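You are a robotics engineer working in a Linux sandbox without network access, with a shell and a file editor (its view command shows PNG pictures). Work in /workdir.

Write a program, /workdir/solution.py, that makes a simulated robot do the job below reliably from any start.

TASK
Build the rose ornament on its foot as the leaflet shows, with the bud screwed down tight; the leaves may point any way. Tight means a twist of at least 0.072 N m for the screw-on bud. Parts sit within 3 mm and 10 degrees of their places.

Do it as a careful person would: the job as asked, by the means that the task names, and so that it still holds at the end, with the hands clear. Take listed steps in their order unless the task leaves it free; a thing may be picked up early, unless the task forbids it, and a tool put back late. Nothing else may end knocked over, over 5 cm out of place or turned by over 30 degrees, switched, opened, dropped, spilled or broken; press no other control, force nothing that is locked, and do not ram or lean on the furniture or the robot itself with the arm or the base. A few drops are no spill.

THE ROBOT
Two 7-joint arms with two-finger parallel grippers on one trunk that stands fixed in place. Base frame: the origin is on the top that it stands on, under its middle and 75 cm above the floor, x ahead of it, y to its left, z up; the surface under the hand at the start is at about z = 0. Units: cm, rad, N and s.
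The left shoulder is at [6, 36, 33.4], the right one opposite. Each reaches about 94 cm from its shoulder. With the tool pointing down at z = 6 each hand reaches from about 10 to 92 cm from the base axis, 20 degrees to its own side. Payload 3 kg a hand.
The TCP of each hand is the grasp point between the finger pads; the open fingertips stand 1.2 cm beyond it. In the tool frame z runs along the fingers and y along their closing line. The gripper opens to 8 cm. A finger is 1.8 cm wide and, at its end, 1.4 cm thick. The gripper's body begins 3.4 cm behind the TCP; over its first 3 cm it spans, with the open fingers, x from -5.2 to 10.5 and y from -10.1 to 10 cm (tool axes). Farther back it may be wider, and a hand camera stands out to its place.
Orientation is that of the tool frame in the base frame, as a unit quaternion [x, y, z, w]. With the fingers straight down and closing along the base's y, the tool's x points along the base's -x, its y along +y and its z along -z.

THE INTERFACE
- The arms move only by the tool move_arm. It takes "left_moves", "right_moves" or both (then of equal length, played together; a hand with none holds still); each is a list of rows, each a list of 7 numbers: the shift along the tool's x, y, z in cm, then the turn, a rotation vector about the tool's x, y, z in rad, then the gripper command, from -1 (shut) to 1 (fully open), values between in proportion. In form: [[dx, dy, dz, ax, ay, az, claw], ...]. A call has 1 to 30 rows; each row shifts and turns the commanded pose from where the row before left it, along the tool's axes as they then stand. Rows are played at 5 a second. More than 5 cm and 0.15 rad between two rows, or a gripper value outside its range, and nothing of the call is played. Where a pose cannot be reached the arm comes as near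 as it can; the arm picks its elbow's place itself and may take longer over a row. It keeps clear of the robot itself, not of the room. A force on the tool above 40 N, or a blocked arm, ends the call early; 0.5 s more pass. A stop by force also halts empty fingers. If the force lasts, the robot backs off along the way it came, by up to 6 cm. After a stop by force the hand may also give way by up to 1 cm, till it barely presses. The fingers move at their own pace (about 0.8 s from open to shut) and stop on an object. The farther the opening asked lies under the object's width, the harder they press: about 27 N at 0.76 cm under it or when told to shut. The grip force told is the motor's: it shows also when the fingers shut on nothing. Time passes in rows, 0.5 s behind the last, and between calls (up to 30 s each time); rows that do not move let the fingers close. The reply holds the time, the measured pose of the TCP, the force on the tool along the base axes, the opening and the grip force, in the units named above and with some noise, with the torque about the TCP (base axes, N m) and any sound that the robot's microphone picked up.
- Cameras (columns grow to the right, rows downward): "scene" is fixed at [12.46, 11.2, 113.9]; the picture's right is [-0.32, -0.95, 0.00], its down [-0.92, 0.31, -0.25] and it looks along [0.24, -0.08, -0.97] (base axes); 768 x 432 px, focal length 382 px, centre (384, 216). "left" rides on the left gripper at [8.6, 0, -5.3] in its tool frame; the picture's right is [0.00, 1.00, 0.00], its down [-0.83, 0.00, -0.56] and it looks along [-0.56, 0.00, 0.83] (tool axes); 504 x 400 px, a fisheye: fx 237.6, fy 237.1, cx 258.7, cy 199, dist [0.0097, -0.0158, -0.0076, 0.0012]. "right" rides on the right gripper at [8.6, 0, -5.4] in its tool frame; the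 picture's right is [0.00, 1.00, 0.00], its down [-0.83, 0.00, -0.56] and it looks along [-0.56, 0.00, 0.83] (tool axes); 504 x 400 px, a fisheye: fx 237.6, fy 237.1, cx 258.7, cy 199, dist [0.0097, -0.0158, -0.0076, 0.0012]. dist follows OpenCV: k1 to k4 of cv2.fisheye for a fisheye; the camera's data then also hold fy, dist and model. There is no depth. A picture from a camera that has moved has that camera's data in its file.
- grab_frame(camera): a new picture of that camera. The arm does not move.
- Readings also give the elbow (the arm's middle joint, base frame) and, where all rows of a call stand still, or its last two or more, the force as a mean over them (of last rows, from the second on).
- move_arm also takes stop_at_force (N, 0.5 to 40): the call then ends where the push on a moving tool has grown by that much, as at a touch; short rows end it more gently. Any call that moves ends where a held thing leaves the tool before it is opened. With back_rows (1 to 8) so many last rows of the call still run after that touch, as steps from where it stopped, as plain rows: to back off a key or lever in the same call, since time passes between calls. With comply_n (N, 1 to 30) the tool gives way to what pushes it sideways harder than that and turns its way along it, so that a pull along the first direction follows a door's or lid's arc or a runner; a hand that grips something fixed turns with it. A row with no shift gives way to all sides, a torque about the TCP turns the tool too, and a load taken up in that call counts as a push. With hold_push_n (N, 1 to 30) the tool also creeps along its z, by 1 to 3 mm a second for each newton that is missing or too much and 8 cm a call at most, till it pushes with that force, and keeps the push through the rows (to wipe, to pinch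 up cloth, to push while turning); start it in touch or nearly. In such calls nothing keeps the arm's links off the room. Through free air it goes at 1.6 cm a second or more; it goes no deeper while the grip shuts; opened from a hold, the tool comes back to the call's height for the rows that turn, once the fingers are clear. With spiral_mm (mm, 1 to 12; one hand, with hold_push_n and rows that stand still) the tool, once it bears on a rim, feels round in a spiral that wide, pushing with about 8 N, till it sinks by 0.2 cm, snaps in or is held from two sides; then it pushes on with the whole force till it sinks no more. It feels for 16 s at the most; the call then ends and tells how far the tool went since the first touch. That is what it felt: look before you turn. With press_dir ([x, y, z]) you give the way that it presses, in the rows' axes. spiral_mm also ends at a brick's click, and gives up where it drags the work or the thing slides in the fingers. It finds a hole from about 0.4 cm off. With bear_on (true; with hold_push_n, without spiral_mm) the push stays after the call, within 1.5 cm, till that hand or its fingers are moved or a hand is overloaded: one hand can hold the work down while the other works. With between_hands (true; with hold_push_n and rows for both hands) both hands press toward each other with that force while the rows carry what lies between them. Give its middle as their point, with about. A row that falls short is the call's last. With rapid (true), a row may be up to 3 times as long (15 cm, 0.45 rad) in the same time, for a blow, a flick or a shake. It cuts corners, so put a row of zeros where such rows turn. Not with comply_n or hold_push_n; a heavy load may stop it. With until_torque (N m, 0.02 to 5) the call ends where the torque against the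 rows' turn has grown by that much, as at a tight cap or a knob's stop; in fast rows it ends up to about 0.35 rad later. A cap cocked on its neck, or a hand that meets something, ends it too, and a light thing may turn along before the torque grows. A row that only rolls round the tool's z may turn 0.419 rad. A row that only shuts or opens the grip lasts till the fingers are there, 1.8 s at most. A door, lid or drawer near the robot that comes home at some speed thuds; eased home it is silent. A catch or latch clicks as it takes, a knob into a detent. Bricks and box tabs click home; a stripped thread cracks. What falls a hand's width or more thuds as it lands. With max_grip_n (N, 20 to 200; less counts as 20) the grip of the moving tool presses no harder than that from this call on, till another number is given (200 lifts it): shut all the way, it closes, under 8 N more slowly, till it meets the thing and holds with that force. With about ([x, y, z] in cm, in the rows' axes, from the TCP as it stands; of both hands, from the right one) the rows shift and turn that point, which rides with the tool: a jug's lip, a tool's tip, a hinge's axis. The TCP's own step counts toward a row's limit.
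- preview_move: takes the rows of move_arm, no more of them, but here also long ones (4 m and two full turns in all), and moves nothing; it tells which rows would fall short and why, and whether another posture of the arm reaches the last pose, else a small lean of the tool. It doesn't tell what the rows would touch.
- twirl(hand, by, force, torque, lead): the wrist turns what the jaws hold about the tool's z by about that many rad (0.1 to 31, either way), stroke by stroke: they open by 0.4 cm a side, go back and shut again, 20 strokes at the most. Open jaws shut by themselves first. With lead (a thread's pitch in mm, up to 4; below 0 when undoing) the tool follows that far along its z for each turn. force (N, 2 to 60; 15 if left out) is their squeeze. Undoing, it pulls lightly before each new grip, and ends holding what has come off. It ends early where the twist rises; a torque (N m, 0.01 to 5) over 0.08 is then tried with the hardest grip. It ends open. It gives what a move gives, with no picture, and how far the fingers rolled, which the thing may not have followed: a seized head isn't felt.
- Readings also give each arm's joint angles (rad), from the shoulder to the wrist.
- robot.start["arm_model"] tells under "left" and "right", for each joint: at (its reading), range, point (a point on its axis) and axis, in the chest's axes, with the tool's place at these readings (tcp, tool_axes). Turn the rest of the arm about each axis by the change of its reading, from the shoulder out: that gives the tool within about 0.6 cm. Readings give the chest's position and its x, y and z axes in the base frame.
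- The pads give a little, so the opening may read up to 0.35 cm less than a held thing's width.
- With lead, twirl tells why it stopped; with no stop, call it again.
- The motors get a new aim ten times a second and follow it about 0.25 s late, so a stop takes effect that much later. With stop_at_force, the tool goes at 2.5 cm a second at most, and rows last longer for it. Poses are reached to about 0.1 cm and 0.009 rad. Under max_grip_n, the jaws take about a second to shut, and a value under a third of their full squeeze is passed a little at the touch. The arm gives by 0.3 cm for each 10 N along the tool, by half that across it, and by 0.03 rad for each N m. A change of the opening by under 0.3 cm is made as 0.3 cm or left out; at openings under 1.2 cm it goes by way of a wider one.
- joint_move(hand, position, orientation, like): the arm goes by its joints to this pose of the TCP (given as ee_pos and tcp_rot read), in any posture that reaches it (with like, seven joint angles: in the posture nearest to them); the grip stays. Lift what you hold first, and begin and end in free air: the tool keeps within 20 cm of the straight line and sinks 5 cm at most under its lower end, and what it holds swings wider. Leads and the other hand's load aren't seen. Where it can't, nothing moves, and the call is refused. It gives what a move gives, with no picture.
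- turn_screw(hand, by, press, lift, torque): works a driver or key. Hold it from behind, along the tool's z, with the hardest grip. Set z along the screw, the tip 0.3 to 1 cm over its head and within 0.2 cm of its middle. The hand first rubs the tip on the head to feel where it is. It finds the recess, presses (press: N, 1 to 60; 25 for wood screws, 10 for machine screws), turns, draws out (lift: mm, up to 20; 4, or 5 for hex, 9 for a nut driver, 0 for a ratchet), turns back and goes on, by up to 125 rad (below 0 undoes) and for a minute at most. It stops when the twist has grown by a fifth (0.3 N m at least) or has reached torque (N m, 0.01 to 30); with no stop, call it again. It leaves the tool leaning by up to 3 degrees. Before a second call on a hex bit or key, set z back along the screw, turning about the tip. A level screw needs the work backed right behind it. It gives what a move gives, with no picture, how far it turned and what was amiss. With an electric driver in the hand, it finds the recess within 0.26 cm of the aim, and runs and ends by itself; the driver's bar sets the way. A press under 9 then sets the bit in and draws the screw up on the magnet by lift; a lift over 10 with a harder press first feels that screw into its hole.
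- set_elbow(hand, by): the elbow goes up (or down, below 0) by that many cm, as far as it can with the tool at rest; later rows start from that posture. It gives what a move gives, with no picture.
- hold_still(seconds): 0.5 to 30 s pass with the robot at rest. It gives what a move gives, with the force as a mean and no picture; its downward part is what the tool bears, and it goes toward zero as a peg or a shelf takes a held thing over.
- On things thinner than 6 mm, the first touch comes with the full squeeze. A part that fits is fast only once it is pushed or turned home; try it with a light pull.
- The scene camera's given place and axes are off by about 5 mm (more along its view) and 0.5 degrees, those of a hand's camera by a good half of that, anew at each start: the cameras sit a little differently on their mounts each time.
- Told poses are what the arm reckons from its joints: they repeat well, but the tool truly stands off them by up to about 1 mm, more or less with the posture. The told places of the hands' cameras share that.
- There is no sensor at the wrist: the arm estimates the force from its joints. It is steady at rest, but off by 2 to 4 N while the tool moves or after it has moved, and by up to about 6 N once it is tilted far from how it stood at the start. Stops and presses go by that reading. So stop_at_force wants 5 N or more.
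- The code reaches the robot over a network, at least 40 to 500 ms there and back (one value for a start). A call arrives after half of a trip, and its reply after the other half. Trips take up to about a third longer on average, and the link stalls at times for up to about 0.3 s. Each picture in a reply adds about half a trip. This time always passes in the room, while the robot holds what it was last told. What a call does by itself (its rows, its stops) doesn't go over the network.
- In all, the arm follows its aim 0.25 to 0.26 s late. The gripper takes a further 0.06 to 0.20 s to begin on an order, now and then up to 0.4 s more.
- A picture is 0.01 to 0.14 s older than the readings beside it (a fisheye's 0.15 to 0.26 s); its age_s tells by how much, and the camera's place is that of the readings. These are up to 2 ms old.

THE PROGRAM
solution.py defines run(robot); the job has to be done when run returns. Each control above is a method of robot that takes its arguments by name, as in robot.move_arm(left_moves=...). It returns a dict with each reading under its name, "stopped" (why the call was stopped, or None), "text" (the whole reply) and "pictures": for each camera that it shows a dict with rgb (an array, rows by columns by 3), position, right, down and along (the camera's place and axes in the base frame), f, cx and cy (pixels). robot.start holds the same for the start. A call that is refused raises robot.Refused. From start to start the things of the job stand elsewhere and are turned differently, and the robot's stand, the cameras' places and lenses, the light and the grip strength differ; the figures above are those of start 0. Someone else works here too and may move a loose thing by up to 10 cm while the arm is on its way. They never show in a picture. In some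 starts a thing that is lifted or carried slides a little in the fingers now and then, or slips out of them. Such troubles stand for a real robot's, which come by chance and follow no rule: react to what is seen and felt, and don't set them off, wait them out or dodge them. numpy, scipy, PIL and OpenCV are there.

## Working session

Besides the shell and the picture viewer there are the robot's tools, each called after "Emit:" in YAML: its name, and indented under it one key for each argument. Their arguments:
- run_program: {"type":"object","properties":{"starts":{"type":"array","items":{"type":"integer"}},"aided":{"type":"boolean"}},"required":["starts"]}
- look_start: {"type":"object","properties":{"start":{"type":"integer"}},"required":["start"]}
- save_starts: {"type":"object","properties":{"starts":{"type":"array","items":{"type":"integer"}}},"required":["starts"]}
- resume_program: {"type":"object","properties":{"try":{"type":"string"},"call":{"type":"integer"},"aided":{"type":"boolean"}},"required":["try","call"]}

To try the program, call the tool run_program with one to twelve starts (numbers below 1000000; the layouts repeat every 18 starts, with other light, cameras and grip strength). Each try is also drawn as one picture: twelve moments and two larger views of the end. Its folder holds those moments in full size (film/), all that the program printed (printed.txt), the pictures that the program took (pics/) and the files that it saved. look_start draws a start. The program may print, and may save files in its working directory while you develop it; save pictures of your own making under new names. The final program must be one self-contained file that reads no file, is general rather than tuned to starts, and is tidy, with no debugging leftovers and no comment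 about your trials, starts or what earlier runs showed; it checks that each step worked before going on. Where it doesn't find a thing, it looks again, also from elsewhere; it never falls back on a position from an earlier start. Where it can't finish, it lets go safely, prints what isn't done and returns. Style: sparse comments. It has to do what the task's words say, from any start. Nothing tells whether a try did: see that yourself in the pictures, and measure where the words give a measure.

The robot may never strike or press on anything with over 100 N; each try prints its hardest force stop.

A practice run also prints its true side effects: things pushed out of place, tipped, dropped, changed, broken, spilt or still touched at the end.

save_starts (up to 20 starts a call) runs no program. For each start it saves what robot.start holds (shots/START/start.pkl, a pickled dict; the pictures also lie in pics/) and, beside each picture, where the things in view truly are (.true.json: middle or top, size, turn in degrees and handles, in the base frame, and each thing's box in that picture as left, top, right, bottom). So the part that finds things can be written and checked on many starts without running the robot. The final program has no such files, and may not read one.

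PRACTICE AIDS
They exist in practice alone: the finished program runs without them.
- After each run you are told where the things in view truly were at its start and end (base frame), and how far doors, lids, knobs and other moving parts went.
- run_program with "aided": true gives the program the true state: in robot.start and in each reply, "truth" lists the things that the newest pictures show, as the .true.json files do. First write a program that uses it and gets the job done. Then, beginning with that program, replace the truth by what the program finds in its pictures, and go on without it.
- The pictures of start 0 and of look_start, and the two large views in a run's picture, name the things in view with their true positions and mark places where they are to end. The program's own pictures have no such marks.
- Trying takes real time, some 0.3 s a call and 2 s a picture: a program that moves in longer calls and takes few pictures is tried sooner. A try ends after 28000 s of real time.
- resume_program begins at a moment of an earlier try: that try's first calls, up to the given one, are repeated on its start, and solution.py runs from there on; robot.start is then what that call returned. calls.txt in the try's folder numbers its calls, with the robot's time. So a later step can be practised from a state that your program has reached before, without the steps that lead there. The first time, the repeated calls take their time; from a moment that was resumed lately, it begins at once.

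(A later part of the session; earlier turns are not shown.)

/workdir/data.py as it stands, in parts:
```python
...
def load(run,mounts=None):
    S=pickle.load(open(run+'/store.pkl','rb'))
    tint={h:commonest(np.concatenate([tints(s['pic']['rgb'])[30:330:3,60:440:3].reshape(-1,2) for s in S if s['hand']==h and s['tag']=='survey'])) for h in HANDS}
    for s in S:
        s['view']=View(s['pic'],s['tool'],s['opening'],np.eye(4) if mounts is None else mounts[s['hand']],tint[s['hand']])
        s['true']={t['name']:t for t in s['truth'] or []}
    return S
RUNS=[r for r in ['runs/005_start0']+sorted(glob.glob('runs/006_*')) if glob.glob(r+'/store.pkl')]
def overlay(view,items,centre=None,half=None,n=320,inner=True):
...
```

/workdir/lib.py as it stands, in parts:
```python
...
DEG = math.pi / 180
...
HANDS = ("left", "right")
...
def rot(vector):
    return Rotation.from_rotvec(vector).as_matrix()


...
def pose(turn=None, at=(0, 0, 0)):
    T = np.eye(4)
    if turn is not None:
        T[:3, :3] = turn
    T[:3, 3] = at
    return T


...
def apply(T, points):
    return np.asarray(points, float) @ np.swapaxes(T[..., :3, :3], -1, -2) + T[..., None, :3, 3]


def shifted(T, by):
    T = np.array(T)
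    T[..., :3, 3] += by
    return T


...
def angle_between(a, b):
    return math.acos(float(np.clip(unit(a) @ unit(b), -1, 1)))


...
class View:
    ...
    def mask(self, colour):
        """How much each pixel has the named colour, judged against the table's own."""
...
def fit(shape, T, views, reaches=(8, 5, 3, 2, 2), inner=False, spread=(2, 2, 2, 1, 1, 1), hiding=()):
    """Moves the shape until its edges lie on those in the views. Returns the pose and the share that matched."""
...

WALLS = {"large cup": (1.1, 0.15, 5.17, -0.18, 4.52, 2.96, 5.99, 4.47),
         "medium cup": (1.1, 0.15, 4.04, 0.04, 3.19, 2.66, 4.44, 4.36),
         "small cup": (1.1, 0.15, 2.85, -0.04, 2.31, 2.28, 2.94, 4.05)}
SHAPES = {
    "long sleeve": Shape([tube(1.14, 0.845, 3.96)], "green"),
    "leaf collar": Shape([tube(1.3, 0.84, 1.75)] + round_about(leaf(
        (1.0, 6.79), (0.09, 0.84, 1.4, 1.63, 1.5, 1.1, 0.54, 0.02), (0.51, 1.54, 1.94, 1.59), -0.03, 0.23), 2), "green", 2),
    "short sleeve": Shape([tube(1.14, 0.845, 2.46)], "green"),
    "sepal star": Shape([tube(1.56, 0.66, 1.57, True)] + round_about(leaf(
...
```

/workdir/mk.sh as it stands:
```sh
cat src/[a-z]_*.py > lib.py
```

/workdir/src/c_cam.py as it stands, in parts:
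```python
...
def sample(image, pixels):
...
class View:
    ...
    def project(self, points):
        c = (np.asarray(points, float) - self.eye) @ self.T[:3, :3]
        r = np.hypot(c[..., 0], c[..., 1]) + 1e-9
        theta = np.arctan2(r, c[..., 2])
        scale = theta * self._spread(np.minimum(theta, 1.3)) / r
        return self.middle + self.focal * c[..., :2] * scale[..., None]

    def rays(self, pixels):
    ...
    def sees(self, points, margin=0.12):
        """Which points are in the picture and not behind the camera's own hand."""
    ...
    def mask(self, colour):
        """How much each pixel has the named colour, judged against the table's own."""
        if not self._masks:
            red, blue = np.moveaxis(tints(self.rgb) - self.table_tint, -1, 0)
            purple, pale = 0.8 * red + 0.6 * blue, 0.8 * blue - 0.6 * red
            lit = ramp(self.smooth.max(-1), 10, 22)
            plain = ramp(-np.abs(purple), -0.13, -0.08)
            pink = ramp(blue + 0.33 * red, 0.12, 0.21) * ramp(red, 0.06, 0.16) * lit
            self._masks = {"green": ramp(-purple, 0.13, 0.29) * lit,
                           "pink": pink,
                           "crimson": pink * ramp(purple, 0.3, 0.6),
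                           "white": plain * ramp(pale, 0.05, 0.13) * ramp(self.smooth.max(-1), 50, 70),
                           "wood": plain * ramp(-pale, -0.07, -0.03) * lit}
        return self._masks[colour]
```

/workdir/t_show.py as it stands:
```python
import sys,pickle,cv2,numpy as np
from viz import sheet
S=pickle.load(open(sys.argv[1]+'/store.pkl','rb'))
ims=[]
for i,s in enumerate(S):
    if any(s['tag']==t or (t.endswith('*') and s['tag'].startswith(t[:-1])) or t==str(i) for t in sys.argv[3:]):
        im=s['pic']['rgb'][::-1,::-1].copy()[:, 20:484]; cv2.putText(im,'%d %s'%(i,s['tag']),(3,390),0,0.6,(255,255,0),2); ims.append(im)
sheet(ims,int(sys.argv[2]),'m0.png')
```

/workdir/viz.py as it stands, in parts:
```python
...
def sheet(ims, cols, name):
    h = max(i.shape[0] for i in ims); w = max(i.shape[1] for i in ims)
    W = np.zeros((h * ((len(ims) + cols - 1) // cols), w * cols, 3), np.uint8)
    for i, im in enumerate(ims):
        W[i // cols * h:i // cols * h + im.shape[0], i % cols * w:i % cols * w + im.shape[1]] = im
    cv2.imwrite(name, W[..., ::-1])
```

View /workdir/runs/016_start0/film.png

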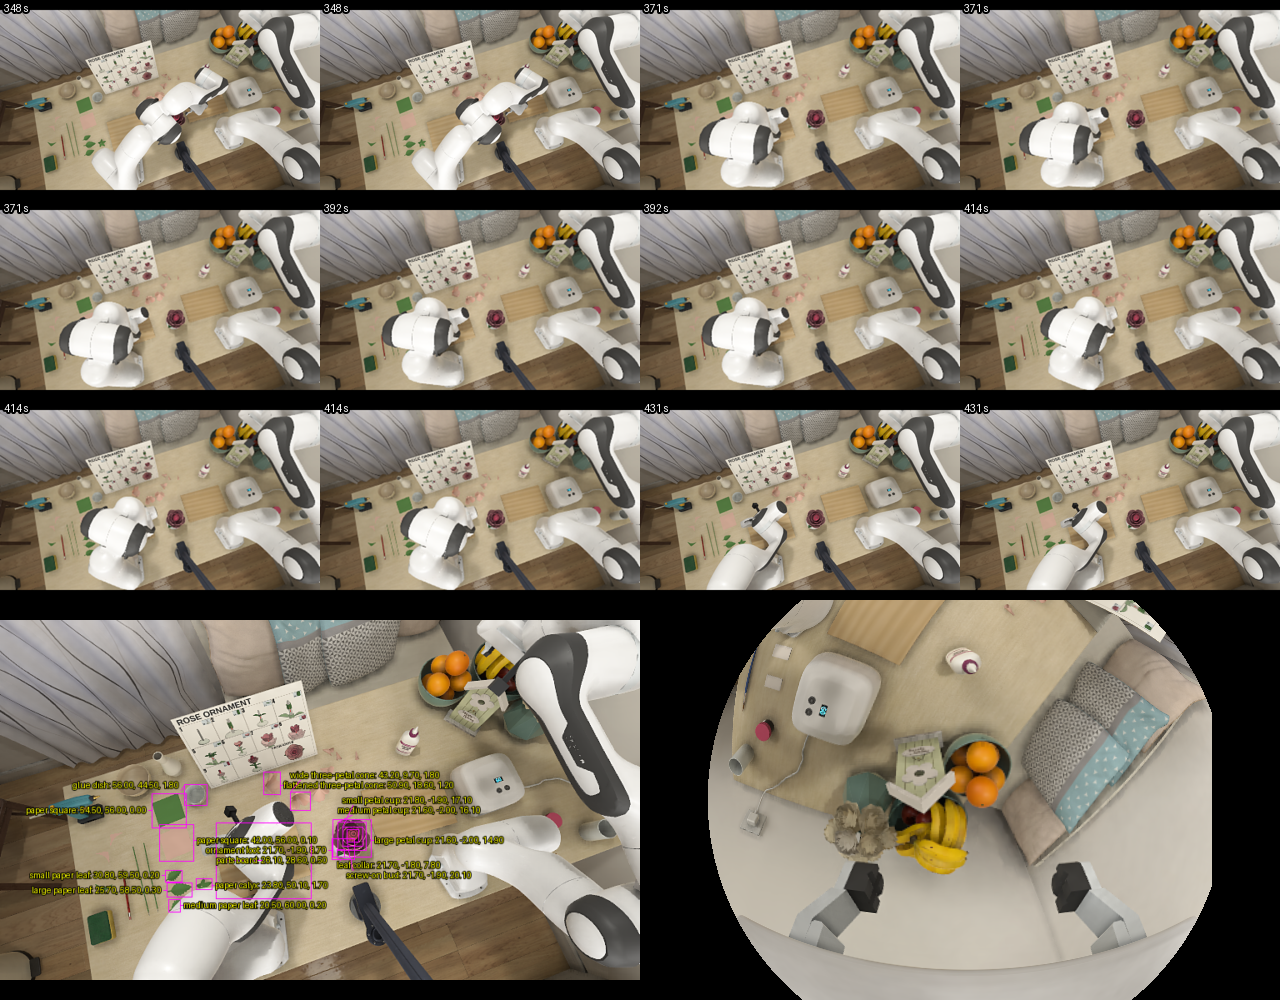

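Emit:
run_program:
  starts: [0]

```text
start 0: the program ran to its end; ended at 41 s after 27 calls; force stops 0; side effects: none; picture: runs/017_start0/film.png
truly, at the start (base frame, cm): ornament foot middle [21.7, -1.9, 8.7], turned 71.0 degrees; long stem sleeve middle [20.0, 24.7, 2.9], turned -90.0 degrees; leaf collar middle [35.8, -14.5, 1.9], turned 8.0 degrees; short stem sleeve middle [31.1, -22.7, 2.2], turned -177.0 degrees; sepal star middle [22.1, 13.6, 1.7], turned -12.0 degrees; large petal cup middle [35.8, 38.7, 3.2], turned -127.0 degrees; medium petal cup middle [35.7, -36.6, 3.1], turned -112.0 degrees; small petal cup middle [33.4, 17.1, 2.9], turned -123.0 degrees; screw-on bud middle [21.5, -15.1, 2.5], turned 1.0 degrees; glue nozzle middle [48.0, -34.5, 16.9], turned to 120.0 degrees (shut 0.0, open 120.0); glue bottle collar middle [48.0, -34.5, 15.0], turned -128.0 degrees; bird house ornament middle [50.9, -60.7, 13.8], turned -144.0 degrees; glue bottle middle [48.0, -34.5, 7.8], turned -128.0 degrees; oval sign middle [50.0, -59.5, 9.1], turned -144.0 degrees; orange middle [64.7, -52.6, 10.6], turned -41.0 degrees; orange middle [67.4, -59.1, 16.4], turned -90.0 degrees
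truly, at the end (base frame, cm): ornament foot middle [21.7, -1.9, 8.7], turned 71.0 degrees; long stem sleeve middle [20.0, 24.7, 2.9], turned -90.0 degrees; leaf collar middle [35.8, -14.5, 1.9], turned 8.0 degrees; short stem sleeve middle [31.1, -22.7, 2.2], turned -177.0 degrees; sepal star middle [22.1, 13.6, 1.7], turned -12.0 degrees; large petal cup middle [35.8, 38.7, 3.2], turned -127.0 degrees; medium petal cup middle [35.7, -36.6, 3.1], turned -112.0 degrees; small petal cup middle [33.4, 17.1, 2.9], turned -123.0 degrees; screw-on bud middle [21.5, -15.1, 2.5], turned 1.0 degrees; wide three-petal cone middle [43.2, 9.7, 1.8], its own corners [[39.7, 13.0, 1.6], [40.5, 5.7, 0.9], [42.3, 5.7, 3.0], [45.8, 10.3, 0.3]], 49% lying open; narrow three-petal cone middle [42.9, 1.4, 2.7], its own corners [[40.3, 4.3, 0.2], [41.7, -2.4, 0.2], [45.4, -1.4, 0.2], [46.0, 4.1, 0.1]], 67% lying open; flattened three-petal cone middle [50.9, 18.6, 1.2], its own corners [[50.1, 20.8, 0.1], [47.4, 15.8, 0.0], [56.0, 14.2, 0.5], [50.5, 20.8, 0.3]], 62% lying open; wide two-petal cone middle [49.6, -3.6, 1.1], its own corners [[46.6, -2.8, 2.3], [48.6, -6.3, 0.1], [49.7, -7.0, 1.5], [51.4, -2.1, 0.4]], 47% lying open; parts board middle [26.1, 28.6, 0.5], turned -90.0 degrees; leaflet middle [66.8, 18.0, 13.3], turned -90.0 degrees; narrow two-petal cone middle [57.2, -6.8, 0.7], its own corners [[54.7, -7.4, 1.5], [54.6, -7.5, 0.9], [57.1, -9.5, 1.1], [58.5, -5.5, 0.4]], 100% lying open
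truly, parts that move: glue nozzle turns from 0 (shut) to 120 (open) degrees: 120 at the start, 120 to 120 on the way, 120 at the end
```

```bash
cd /workdir; cat runs/017_start0/log.txt; python t_show.py runs/017_start0 4 side
```

```text
[ True] [[ 0.68 -0.58 -0.08  2.61  1.07  0.81 -1.64]]
[ True] [[ 0.64 -0.41 -0.    2.59 -0.    0.97  0.64]]
[ True] [[ 0.64 -0.41  0.    2.59 -0.    0.97  1.43]]
[ True] [[ 1.98 -1.12 -1.12  2.5  -0.96  1.46 -3.3 ]]
[ True] [[ 0.64 -0.41  0.    2.59 -0.    0.97 -2.5 ]]
```

View /workdir/m0.png

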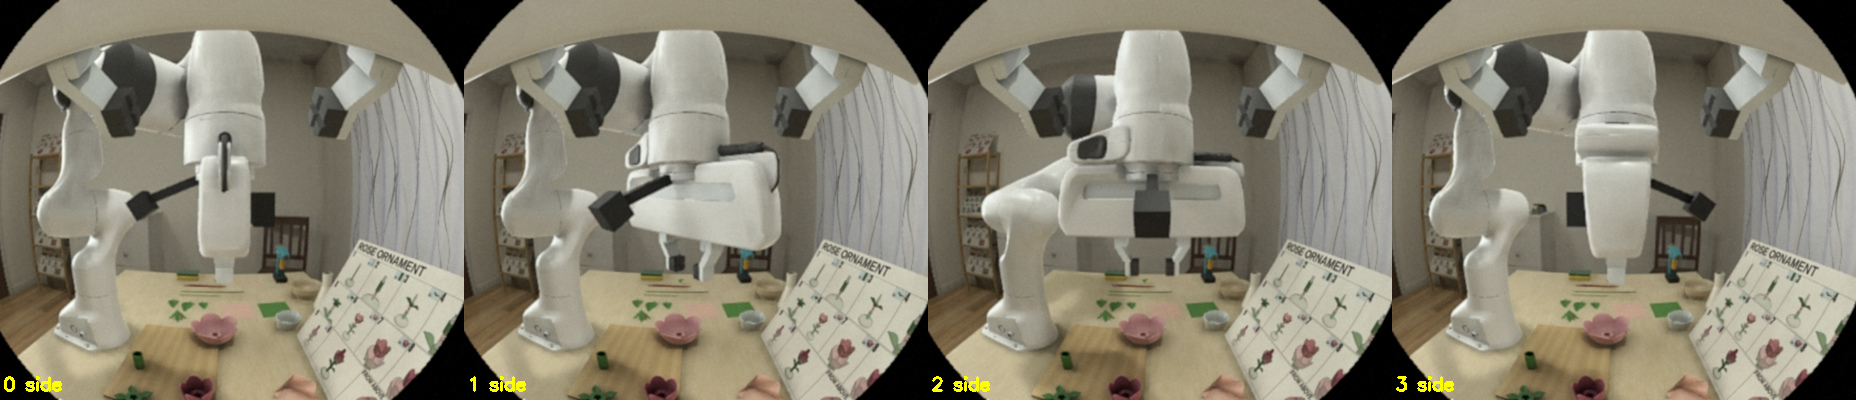

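```bash
cd /workdir; cat > t_sv.py <<'E'
from data import *
import sys
from viz import sheet
S=load(RUNS[int(sys.argv[1])])
ims=[]
for s in S:
    if s['tag']=='survey':
        v=s['view']; im=v.rgb.astype(np.float32).copy()
        w=v.mask('wood')[...,None]
        im=im*(1-0.6*w)+0.6*w*np.array([0,90,255])
        ims.append(im.astype(np.uint8)[::-1,::-1].copy())
sheet(ims,3,'m0.png')
E
python t_sv.py 3; cat x_data.py | head -60
```

```text
import pickle, sys, time
TRUTH = %s
def run(robot):
    sys.stdout = open('log.txt', 'w', buffering=1)
    rig = Rig(robot)
    S = []
    key = min(TRUTH, key=lambda s: np.linalg.norm(np.array(TRUTH[s]['ee']) - robot.start['left_ee_pos']) if False else 0)
    seen = {t['name']: t for t in robot.start['truth']} if isinstance(robot.start['truth'], list) else None
    key = min(TRUTH, key=lambda s: sum(np.linalg.norm(np.array(TRUTH[s][n]) - seen[n]['centre']) for n in TRUTH[s] if n in seen))
    parts = dict(TRUTH[key])
    print('layout', key)
    def snap(hand, tag):
        rig.reading = robot.hold_still(seconds=0.5)
        r = robot.grab_frame(camera=hand)
        v = rig._view(hand, r)
        S.append(dict(tag=tag, hand=hand, pic=dict(r['pictures'][hand]), tool=v.tool, opening=v.opening, q=rig.joints(hand), truth=r.get('truth')))
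        for t in r.get('truth', []):
            if t['name'] in NAMES:
                parts[t['name']] = t['centre']
    def column(x, y, r, h):
        return [[x + a, y + b, z] for a in np.arange(-r, r + .1) for b in np.arange(-r, r + .1) for z in np.arange(0, h + .1) if a * a + b * b <= r * r]
    def world():
        pts = column(48, -34.5, 3, 18) + column(25, -57, 12, 10) + column(51, -61, 9, 28) + column(65, -57, 12, 22) + column(*parts['ornament foot'][:2], 1, 18)
        pts += [[57 + z * 0.73, y, z] for y in range(-3, 40) for z in range(27)]
        for n, c in parts.items():
            pts += column(c[0], c[1], 4, 5)
        rig.obstacles = cKDTree(pts)
    world()
    def park(hand):
        rig.travel(hand, rig.rest(hand))
    park('right')
    for hand in HANDS:
        s = rig.arms[hand].side
        for eye, tgt in (([40, 8 * s, 40], [36, 16 * s, 0]), ([28, 14 * s, 42], [32, 24 * s, 0]), ([42, 40 * s, 40], [36, 32 * s, 0])):
            z = unit(np.subtract(tgt, eye))
            T = pose(frame(z, X), eye) @ inv(rig.camera[hand])
            q, ok = rig.arms[hand].postures([T])
            print('survey', hand, ok, np.round(q, 2), rig.clearance(hand, q))
            rig.travel(hand, q[0])
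            print('  got', rig.joints(hand), rig.reading['clock'])
            snap(hand, 'survey')
        park(hand)
    if True:
        T = pose(frame(unit([0.8, 0, -0.6]), X), [38, 18, 33]) @ inv(rig.camera['left'])
        rig.travel('left', rig.arms['left'].postures([T])[0][0])
        snap('left', 'leaflet')
    rng = np.random.default_rng(key)
    last = 'left'
    for name in sorted(parts, key=lambda n: -parts[n][1]):
        tgt = np.array(parts[name], float)
        hand = 'left' if tgt[1] > -3 else 'right'
        if hand != last:
            park(last)
        last = hand
        foot = name == 'ornament foot'
        if foot:
            tgt[2] = 15.5
        eyes = [tgt + d * (math.cos(e) * heading(a) + math.sin(e) * Z) for d in ((15,) if foot else (17, 22)) for e in ((30 * DEG, 45 * DEG) if foot else (50 * DEG, 68 * DEG, 85 * DEG)) for a in np.arange(0, 360, 20) * DEG]
        G = np.array([rig.aim(hand, tgt, e) for e in eyes])
```

View /workdir/m0.png

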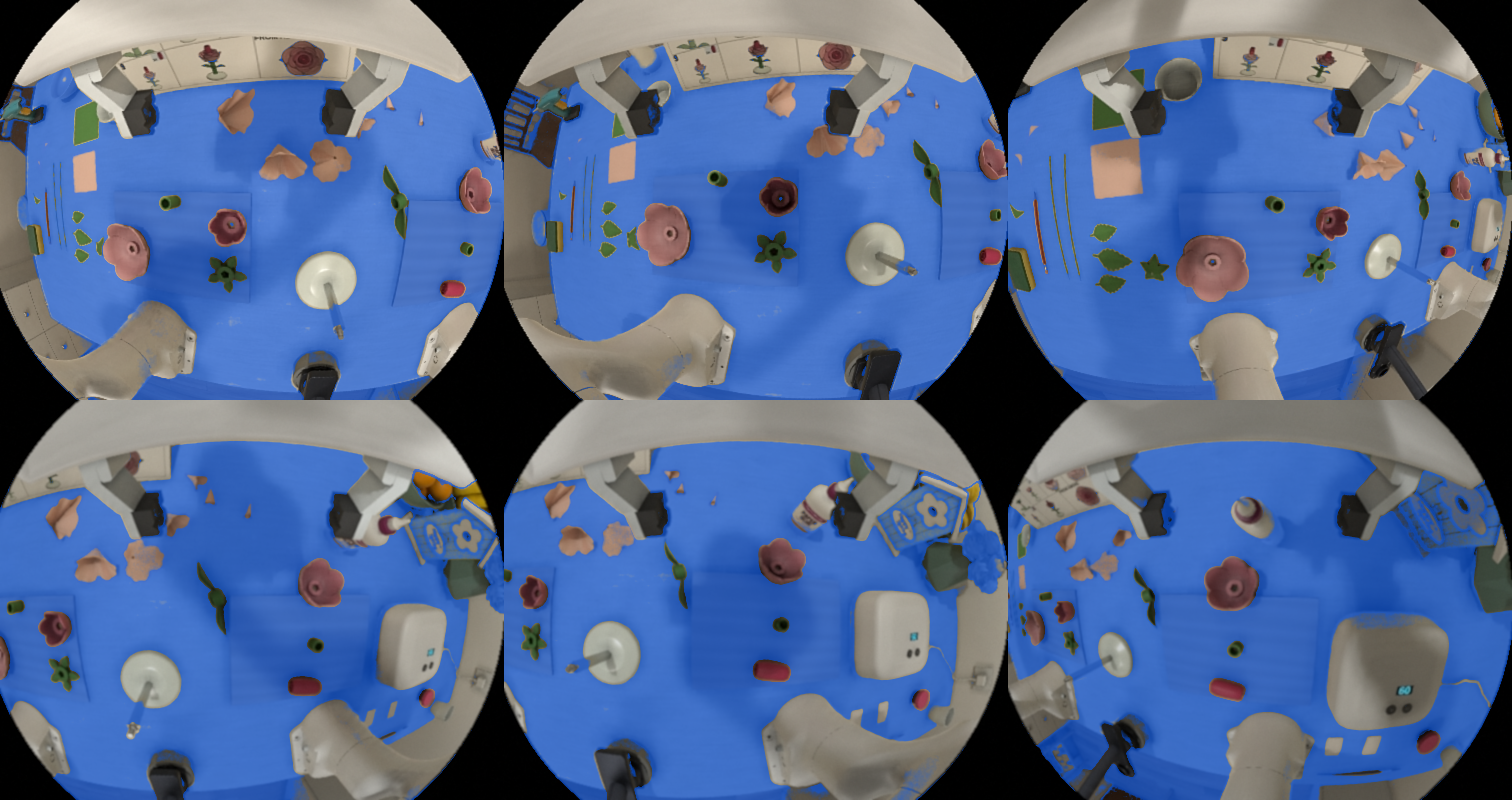

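```bash
cd /workdir; python - <<'E'
import re
s=open('src/c_cam.py').read()
s=s.replace('''        return self._masks[colour]
''','''        return self._masks[colour]

    def open_pixels(self):
        """One where the picture shows the room and not the camera's own hand."""
        pixels = np.stack(np.meshgrid(*(np.arange(1.5, n, 4) for n in self.size)), -1)
        seen = self.sees(self.eye + 30 * self.rays(pixels.reshape(-1, 2)), 0.35).reshape(pixels.shape[:2])
        return cv2.resize(cv2.erode(seen.astype(np.float32), np.ones((3, 3))), tuple(map(int, self.size)))

    def covered_by(self, points):
        image = np.zeros(self.rgb.shape[:2], np.float32)
        for pixel, far in zip(self.project(points), np.linalg.norm(points - self.eye, axis=1)):
            cv2.circle(image, tuple(map(int, pixel.round())), int(3.5 + 0.4 * self.focal[0] / far), 1.0, -1)
        return image
''')
open('src/c_cam.py','w').write(s)
E
cat > src/h_survey.py <<'E'


CELL = 0.4


def lattice(x, y, z, step):
    return np.stack(np.meshgrid(*(np.arange(*ends, step, dtype=np.float32) for ends in (x, y, z)), indexing="ij"), -1)


def lying_ways(name):
    """The ways in which a part may rest on the table: for each, how usual it is and its turns about the vertical."""
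    fold = SHAPES[name].fold
    about_axis = np.arange(0, 2 * math.pi / fold, (24 if name in WALLS else 12) * DEG) if fold else [0.0]
    round_table = np.arange(0, 2 * math.pi if fold else math.pi, 18 * DEG)
    ways = [(0.0, 0, about_axis)]
    if name in WALLS:
        ways += [(0.1, 65, round_table), (0.1, 180, about_axis)]
    elif name == "leaf collar":
        ways += [(0.02, 90, round_table), (0.06, 180, about_axis)]
    elif name == "sepal star":
        ways += [(0.06, 180, about_axis)]
    elif name != "foot":
        ways += [(0.0, 90, round_table)]
    return [(odd, [rot(yaw * Z) @ rot(tilt * DEG * X) for yaw in yaws]) for odd, tilt, yaws in ways]


class Survey:
    """What a set of views from above tells about the things on the table."""

    def __init__(self, views):
        self.views = views
        self.cells = lattice((-4, 74), (-70, 70), (0.2, 7.4), CELL)
        colours = ("green", "pink", "white", "wood")
        votes = np.zeros(self.cells.shape[:3] + (4,), np.float32)
        for view in views:
            masks = np.stack([view.mask(colour) for colour in colours], -1) * view.open_pixels()[..., None]
            votes += sample(masks, view.project(self.cells))
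        doubt = votes.sum(-1) * 0.25 + votes[..., 3] * 1.5 + 0.25
        self.hull = {colour: votes[..., i] / (0.75 * votes[..., i] + doubt) for i, colour in enumerate(colours[:3])}
        self.hull["crimson"] = self.hull["pink"]

    def guesses(self, name):
        """Poses in which the part would fill cells of its colour and have none round it."""
        shape = SHAPES[name]
        hull = np.pad(self.hull[shape.colour], ((22, 22), (22, 22), (0, 16)))
        near = np.argwhere(ndimage.maximum_filter(hull.max(2), 3) > 0.55)
        near = near[((near >= 22) & (near < np.array(hull.shape[:2]) - 22)).all(1)]
        if not len(near):
            return []
        strides = np.array([hull.shape[1] * hull.shape[2], hull.shape[2], 1])
        around = lattice((-8.4, 8.5), (-8.4, 8.5), (0, 0.1), CELL).reshape(-1, 3)
        found = []
        for odd, turns in lying_ways(name):
            scores, poses = [], []
            for turn in turns:
                T = pose(turn, -turn @ shape.middle)
                T[2, 3] += 0.6 * (name != "foot") - apply(T, shape.cloud)[:, 2].min()
                cloud = apply(T, shape.cloud)
                apart, nearest = cKDTree(cloud[:, :2]).query(around[:, :2])
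                ring = (around + cloud[nearest] * Z)[(apart > 0.7) & (apart < 1.2)]
                means = []
                for points in (cloud, ring):
                    points = points[::1 + len(points) // 70]
                    offsets = np.round((points - 0.2 * Z) / CELL).astype(int) @ strides
                    means.append(hull.ravel()[(near @ strides[:2])[:, None] + offsets].mean(1))
                scores.append(means[0] - means[1] - odd)
                poses.append(T)
            scores, places = np.array(scores), self.cells[near[:, 0] - 22, near[:, 1] - 22, 0] * [1, 1, 0]
            for _ in range(3):
                i, k = np.unravel_index(scores.argmax(), scores.shape)
                found.append((scores[i, k], odd, shifted(poses[i], places[k])))
                scores[:, np.linalg.norm(places - places[k], axis=1) < 3] = -1
        top = max(score for score, _, _ in found)
        return [guess for guess in found if guess[0] > max(0.3, top - 0.25)]

    def nearest_views(self, point, count=4):
        seeing = [view for view in self.views if view.sees(point[None], 0.5)[0]]
        return sorted(seeing, key=lambda view: np.linalg.norm(view.eye - point))[:count]

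    def find(self, names):
        """The pose of each named part that is seen; no two get the same place."""
        ranked = []
        for name in names:
            shape = SHAPES[name]
            for _, odd, T in self.guesses(name):
                views = self.nearest_views(apply(T, [shape.middle])[0])
                fits = []
                for yaw in (-24, 0, 24) if name in WALLS else (0,):
                    fits.append(fit(shape, T @ pose(rot(yaw * DEG * Z)), views, (6, 4, 3, 2, 2), spread=(1, 1, 1, 0.3, 0.3, 0.3)))
                T, score = max(fits, key=lambda both: both[1])
                ranked.append((score * filled(shape, T, views) - odd / 2, name, T))
        ranked.sort(key=lambda entry: -entry[0])
        self.ranked = ranked
        poses = {}
        for score, name, T in ranked:
            middle = apply(T, [SHAPES[name].middle])[0]
            taken = any(np.linalg.norm(apply(U, [SHAPES[n].middle])[0] - middle) < 2 for n, U in poses.items())
            if score > 0.4 and name not in poses and not taken:
                poses[name] = T
        return poses

    def clutter(self, known):
        """Points in whatever stands on the table, apart from the known points."""
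        cells = lattice((-6, 84), (-78, 78), (1.5, 34), 1.0)
        free, hidden = np.zeros((2,) + cells.shape[:3], np.float32)
        for view in self.views:
            grey = np.log(view.smooth.sum(-1) + 60)
            plain = cv2.morphologyEx(grey, cv2.MORPH_GRADIENT, np.ones((3, 3))) < 0.15
            table = cv2.erode((plain & (view.mask("wood") > 0.5)).astype(np.float32), np.ones((5, 5)))
            room = view.open_pixels()
            votes = sample(np.stack([table * room, (1 - view.covered_by(known)) * room], -1), view.project(cells))
            free += votes[..., 0]
            hidden += votes[..., 1]
        unexplained = (hidden > 1.5) | (cKDTree(known).query(cells, distance_upper_bound=4)[0] > 4)
        return cells[np.logical_and.accumulate((free < 0.5) & unexplained, axis=2)]


def filled(shape, T, views):
    """The share of the shape, as the views see it, that has its colour."""
    points = apply(T, shape.cloud[::1 + len(shape.cloud) // 150])
    shares = [sample(view.mask(shape.colour), view.project(points[view.sees(points)])) for view in views]
    return float(np.concatenate([[0]] + shares).mean())
E
cat > t_find.py <<'E'
from data import *
import sys,time
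from viz import sheet
INST,P,MOUNT,OFF=pickle.load(open('ba1.pkl','rb'))
def mountT(m): return pose(rot(m[3:]),m[:3])
TRUE = {'ornament foot':'foot','long stem sleeve':'long sleeve','leaf collar':'leaf collar','short stem sleeve':'short sleeve','sepal star':'sepal star','large petal cup':'large cup','medium petal cup':'medium cup','small petal cup':'small cup','screw-on bud':'bud'}
np.set_printoptions(precision=2,suppress=True,linewidth=200)
maps=[]
for r in [RUNS[int(a)] for a in sys.argv[1:]] or RUNS:
    S=load(r,{h:mountT(MOUNT[r][h]) for h in HANDS})
    sv=[s for s in S if s['tag']=='survey']
    tr={}
    for s in sv:
        for n,t in s['true'].items():
            if n in TRUE: tr[TRUE[n]]=t
    t0=time.time(); V=Survey([s['view'] for s in sv]); t1=time.time()
    F=V.find(list(TRUE.values())); t2=time.time()
    known=np.concatenate([apply(T,SHAPES[n].cloud) for n,T in F.items()]+[apply(F['foot'],SHAPES['stem'].cloud)] if 'foot' in F else [])
    C=V.clutter(known[::3]); t3=time.time()
    out=[]
    for n in TRUE.values():
        rk=[round(x[0],2) for x in V.ranked if x[1]==n]
        if n not in F: out.append('%s MISSING %s'%(n,rk)); continue
        c=apply(F[n],[SHAPES[n].middle])[0]; d=c-tr[n]['centre']; d[2]*=n!='foot'
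        tilt=math.degrees(angle_between(F[n][:3,2],Z)); tt=tr[n]['tilt']
        if not SHAPES[n].fold: tilt=min(tilt,180-tilt); tt=min(tt,180-tt)
        out.append('%s %.1f/%d %s'%(n[:3]+n[-3:],np.linalg.norm(d),abs(tilt-tt),'>'.join('%d'%(100*x) for x in rk[:2])))
    print(r[-7:],'%.0f %.0f %.0f'%(t1-t0,t2-t1,t3-t2),' | '.join(out))
    H=np.zeros((90,156)); np.maximum.at(H,((C[:,0]+6).round().astype(int),(C[:,1]+78).round().astype(int)),C[:,2])
    im=cv2.applyColorMap((np.sqrt(H/34)*255).astype(np.uint8),cv2.COLORMAP_TURBO)[...,::-1].copy(); im[H==0]=0
    for p in known: im[int(round(p[0]+6)),int(round(p[1]+78))]|=np.uint8(120)
    maps.append(cv2.resize(im[::-1,::-1],None,fx=4,fy=4,interpolation=cv2.INTER_NEAREST))
sheet(maps[:6],2,'m0.png')
E
./mk.sh; python t_find.py 0 3
```

```text
_start0 1 1 0 foooot 0.1/0 71 | loneve 0.2/3 69>40 | lealar 0.1/2 71>43 | shoeve 0.3/8 57>52 | septar 0.3/1 71>64 | larcup 0.5/1 65 | medcup 0.4/3 70 | smacup 0.2/3 61>40 | budbud 0.2/0 71
start21 1 2 0 foooot 0.1/2 62 | loneve 0.3/7 56>48 | lealar 0.2/1 70>35 | shoeve 0.1/10 50>50 | septar 0.4/0 71>66 | larcup 0.3/0 54 | medcup 0.3/0 64>33 | smacup 0.2/4 57>42 | budbud 0.1/3 73
```

View /workdir/m0.png

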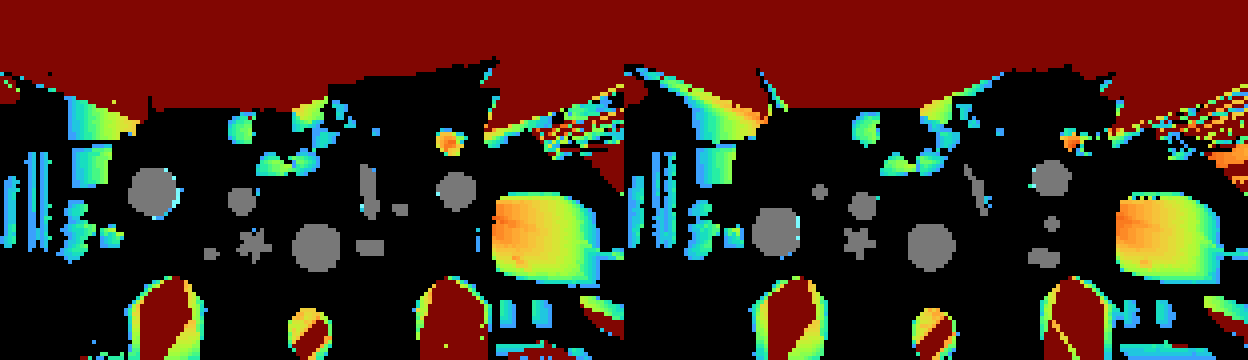

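```bash
cd /workdir; python t_find.py
```

```text
_start0 1 1 0 foooot 0.1/0 71 | loneve 0.2/3 69>40 | lealar 0.1/2 71>43 | shoeve 0.3/8 57>52 | septar 0.3/1 71>64 | larcup 0.5/1 65 | medcup 0.4/3 70 | smacup 0.2/3 61>40 | budbud 0.2/0 71
start19 1 1 0 foooot 0.0/1 68 | loneve 0.2/3 71>51 | lealar 0.1/2 71>41 | shoeve 0.2/9 61>56 | septar 0.4/2 73>62 | larcup 0.2/1 63 | medcup 0.3/2 70 | smacup 0.1/3 63>42 | budbud 0.1/1 76>11
start20 1 1 0 foooot 0.1/2 63 | loneve 0.3/6 70>54 | lealar 0.0/0 74>44 | shoeve 0.1/9 56>52 | septar 0.4/1 70>61 | larcup 0.3/0 63 | medcup 0.3/3 67 | smacup 0.2/7 56>51 | budbud 0.1/1 77>11
start21 1 1 0 foooot 0.1/2 62 | loneve 0.3/7 56>48 | lealar 0.2/1 70>35 | shoeve 0.1/10 50>50 | septar 0.4/0 71>66 | larcup 0.3/0 54 | medcup 0.3/0 64>33 | smacup 0.2/4 57>42 | budbud 0.1/3 73
start22 1 1 0 foooot 0.2/3 63 | loneve 0.2/4 70>46 | lealar 0.1/1 70>45 | shoeve 85.2/9 57>48 | septar 0.4/0 71>65 | larcup 0.3/1 59 | medcup 0.2/1 64 | smacup 0.1/3 56>43 | budbud 0.2/0 70
start23 1 1 0 foooot 0.2/3 68 | loneve 0.3/3 73>52 | lealar 0.1/1 70>39 | shoeve 0.1/9 61>55 | septar 0.4/0 71>63 | larcup 0.3/1 60 | medcup 0.3/2 70 | smacup 0.3/2 63>45 | budbud 0.2/2 72>25
start24 1 1 0 foooot 0.0/1 70 | loneve 0.2/3 60>42 | lealar 0.0/2 67>44 | shoeve 0.4/4 56>44 | septar 0.3/0 69>60 | larcup 0.3/0 61 | medcup 0.1/2 69 | smacup 0.2/4 56>45 | budbud 0.1/1 76
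start26 1 2 0 foooot 0.0/2 66 | loneve 0.2/5 70>45 | lealar 0.1/1 70>44 | shoeve 0.3/9 59>53 | septar 0.5/0 72>64 | larcup 0.3/1 60 | medcup 0.3/4 65 | smacup 0.4/4 54>37 | budbud 0.2/1 71>14
start27 1 2 0 foooot 0.2/3 69 | loneve 0.2/3 74>49 | lealar 0.1/1 78>54 | shoeve 0.1/8 61>56 | septar 0.4/0 74>67 | larcup 0.3/1 63 | medcup 0.1/2 69>28 | smacup 0.2/2 56>52 | budbud 0.2/0 75>15
start28 1 2 0 foooot 0.0/2 74 | loneve 0.1/4 60>51 | lealar 0.1/0 70>44 | shoeve 0.2/4 56>54 | septar 0.4/0 72>62 | larcup 0.3/0 66 | medcup 0.2/3 71 | smacup 0.3/1 60>36 | budbud 0.2/2 72>28
start29 1 2 0 foooot 0.1/4 71 | loneve 0.2/1 54>49 | lealar 0.1/1 74 | shoeve 0.1/9 53>50 | septar 0.4/0 70>64 | larcup 0.3/1 71 | medcup 0.2/1 76>32 | smacup 0.4/4 66>45 | budbud 0.1/0 80>23
start30 1 1 0 foooot 0.1/4 71 | loneve 0.1/3 61>48 | lealar 0.1/0 76 | shoeve 0.2/7 50>49 | septar 0.4/0 74>61 | larcup 0.2/0 64 | medcup 0.2/2 71 | smacup 0.2/4 59>44 | budbud 0.2/0 74>27
```

```bash
cd /workdir; cat > t_rank.py <<'E'
from data import *
import sys
from viz import sheet
INST,P,MOUNT,OFF=pickle.load(open('ba1.pkl','rb'))
def mountT(m): return pose(rot(m[3:]),m[:3])
np.set_printoptions(precision=2,suppress=True,linewidth=200)
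r=RUNS[int(sys.argv[1])]; name=sys.argv[2]
S=load(r,{h:mountT(MOUNT[r][h]) for h in HANDS})
V=Survey([s['view'] for s in S if s['tag']=='survey'])
print([(round(float(a),2),T[:3,3],T[2,2].round()) for a,b,T in V.guesses(name)])
V.find([name]); ims=[]
print([t for s in S[:6] for n,t in s['true'].items() if 'short' in n][:1])
for sc,n,T in V.ranked[:4]:
    vs=V.nearest_views(T[:3,3]); print(round(sc,2),T[:3,3],T[:3,2],filled(SHAPES[n],T,vs))
    ims+=[overlay(v,[(SHAPES[n],T)],n=200,inner=False) for v in (vs*4)[:4]]
sheet(ims,8,'m0.png')
E
python t_rank.py 4 'short sleeve'
```

```text
[(0.6, array([ 39.2, -23.6,   0.6]), np.float64(1.0)), (0.6, array([24. , 40.8,  0.6]), np.float64(1.0)), (0.54, array([21.2, 58. ,  0.6]), np.float64(1.0)), (0.76, array([ 38.82, -24.77,   1.73]), np.float64(0.0)), (0.71, array([ 19.  , -11.68,   1.73]), np.float64(0.0)), (0.7, array([19.57, 58.4 ,  1.73]), np.float64(0.0))]
[{'name': 'short stem sleeve', 'centre': [39.1, -23.8, 1.1], 'size': [2.3, 2.2, 2.5], 'yaw': 81.0, 'tilt': 90, 'foot_top_z': [-0.5, 2.7]}]
0.58 [24.09 40.76  1.1 ] [-0.04  0.03  1.  ] 0.8406050626335292
0.48 [19.42 59.54  0.58] [ 0.98 -0.13  0.16] 0.8421242779590833
0.46 [ 38.79 -24.09  -0.12] [0.24 0.15 0.96] 0.8635148586509627
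0.45 [ 38.93 -24.97   1.63] [ 0.23  0.95 -0.21] 0.7859073556062434
```

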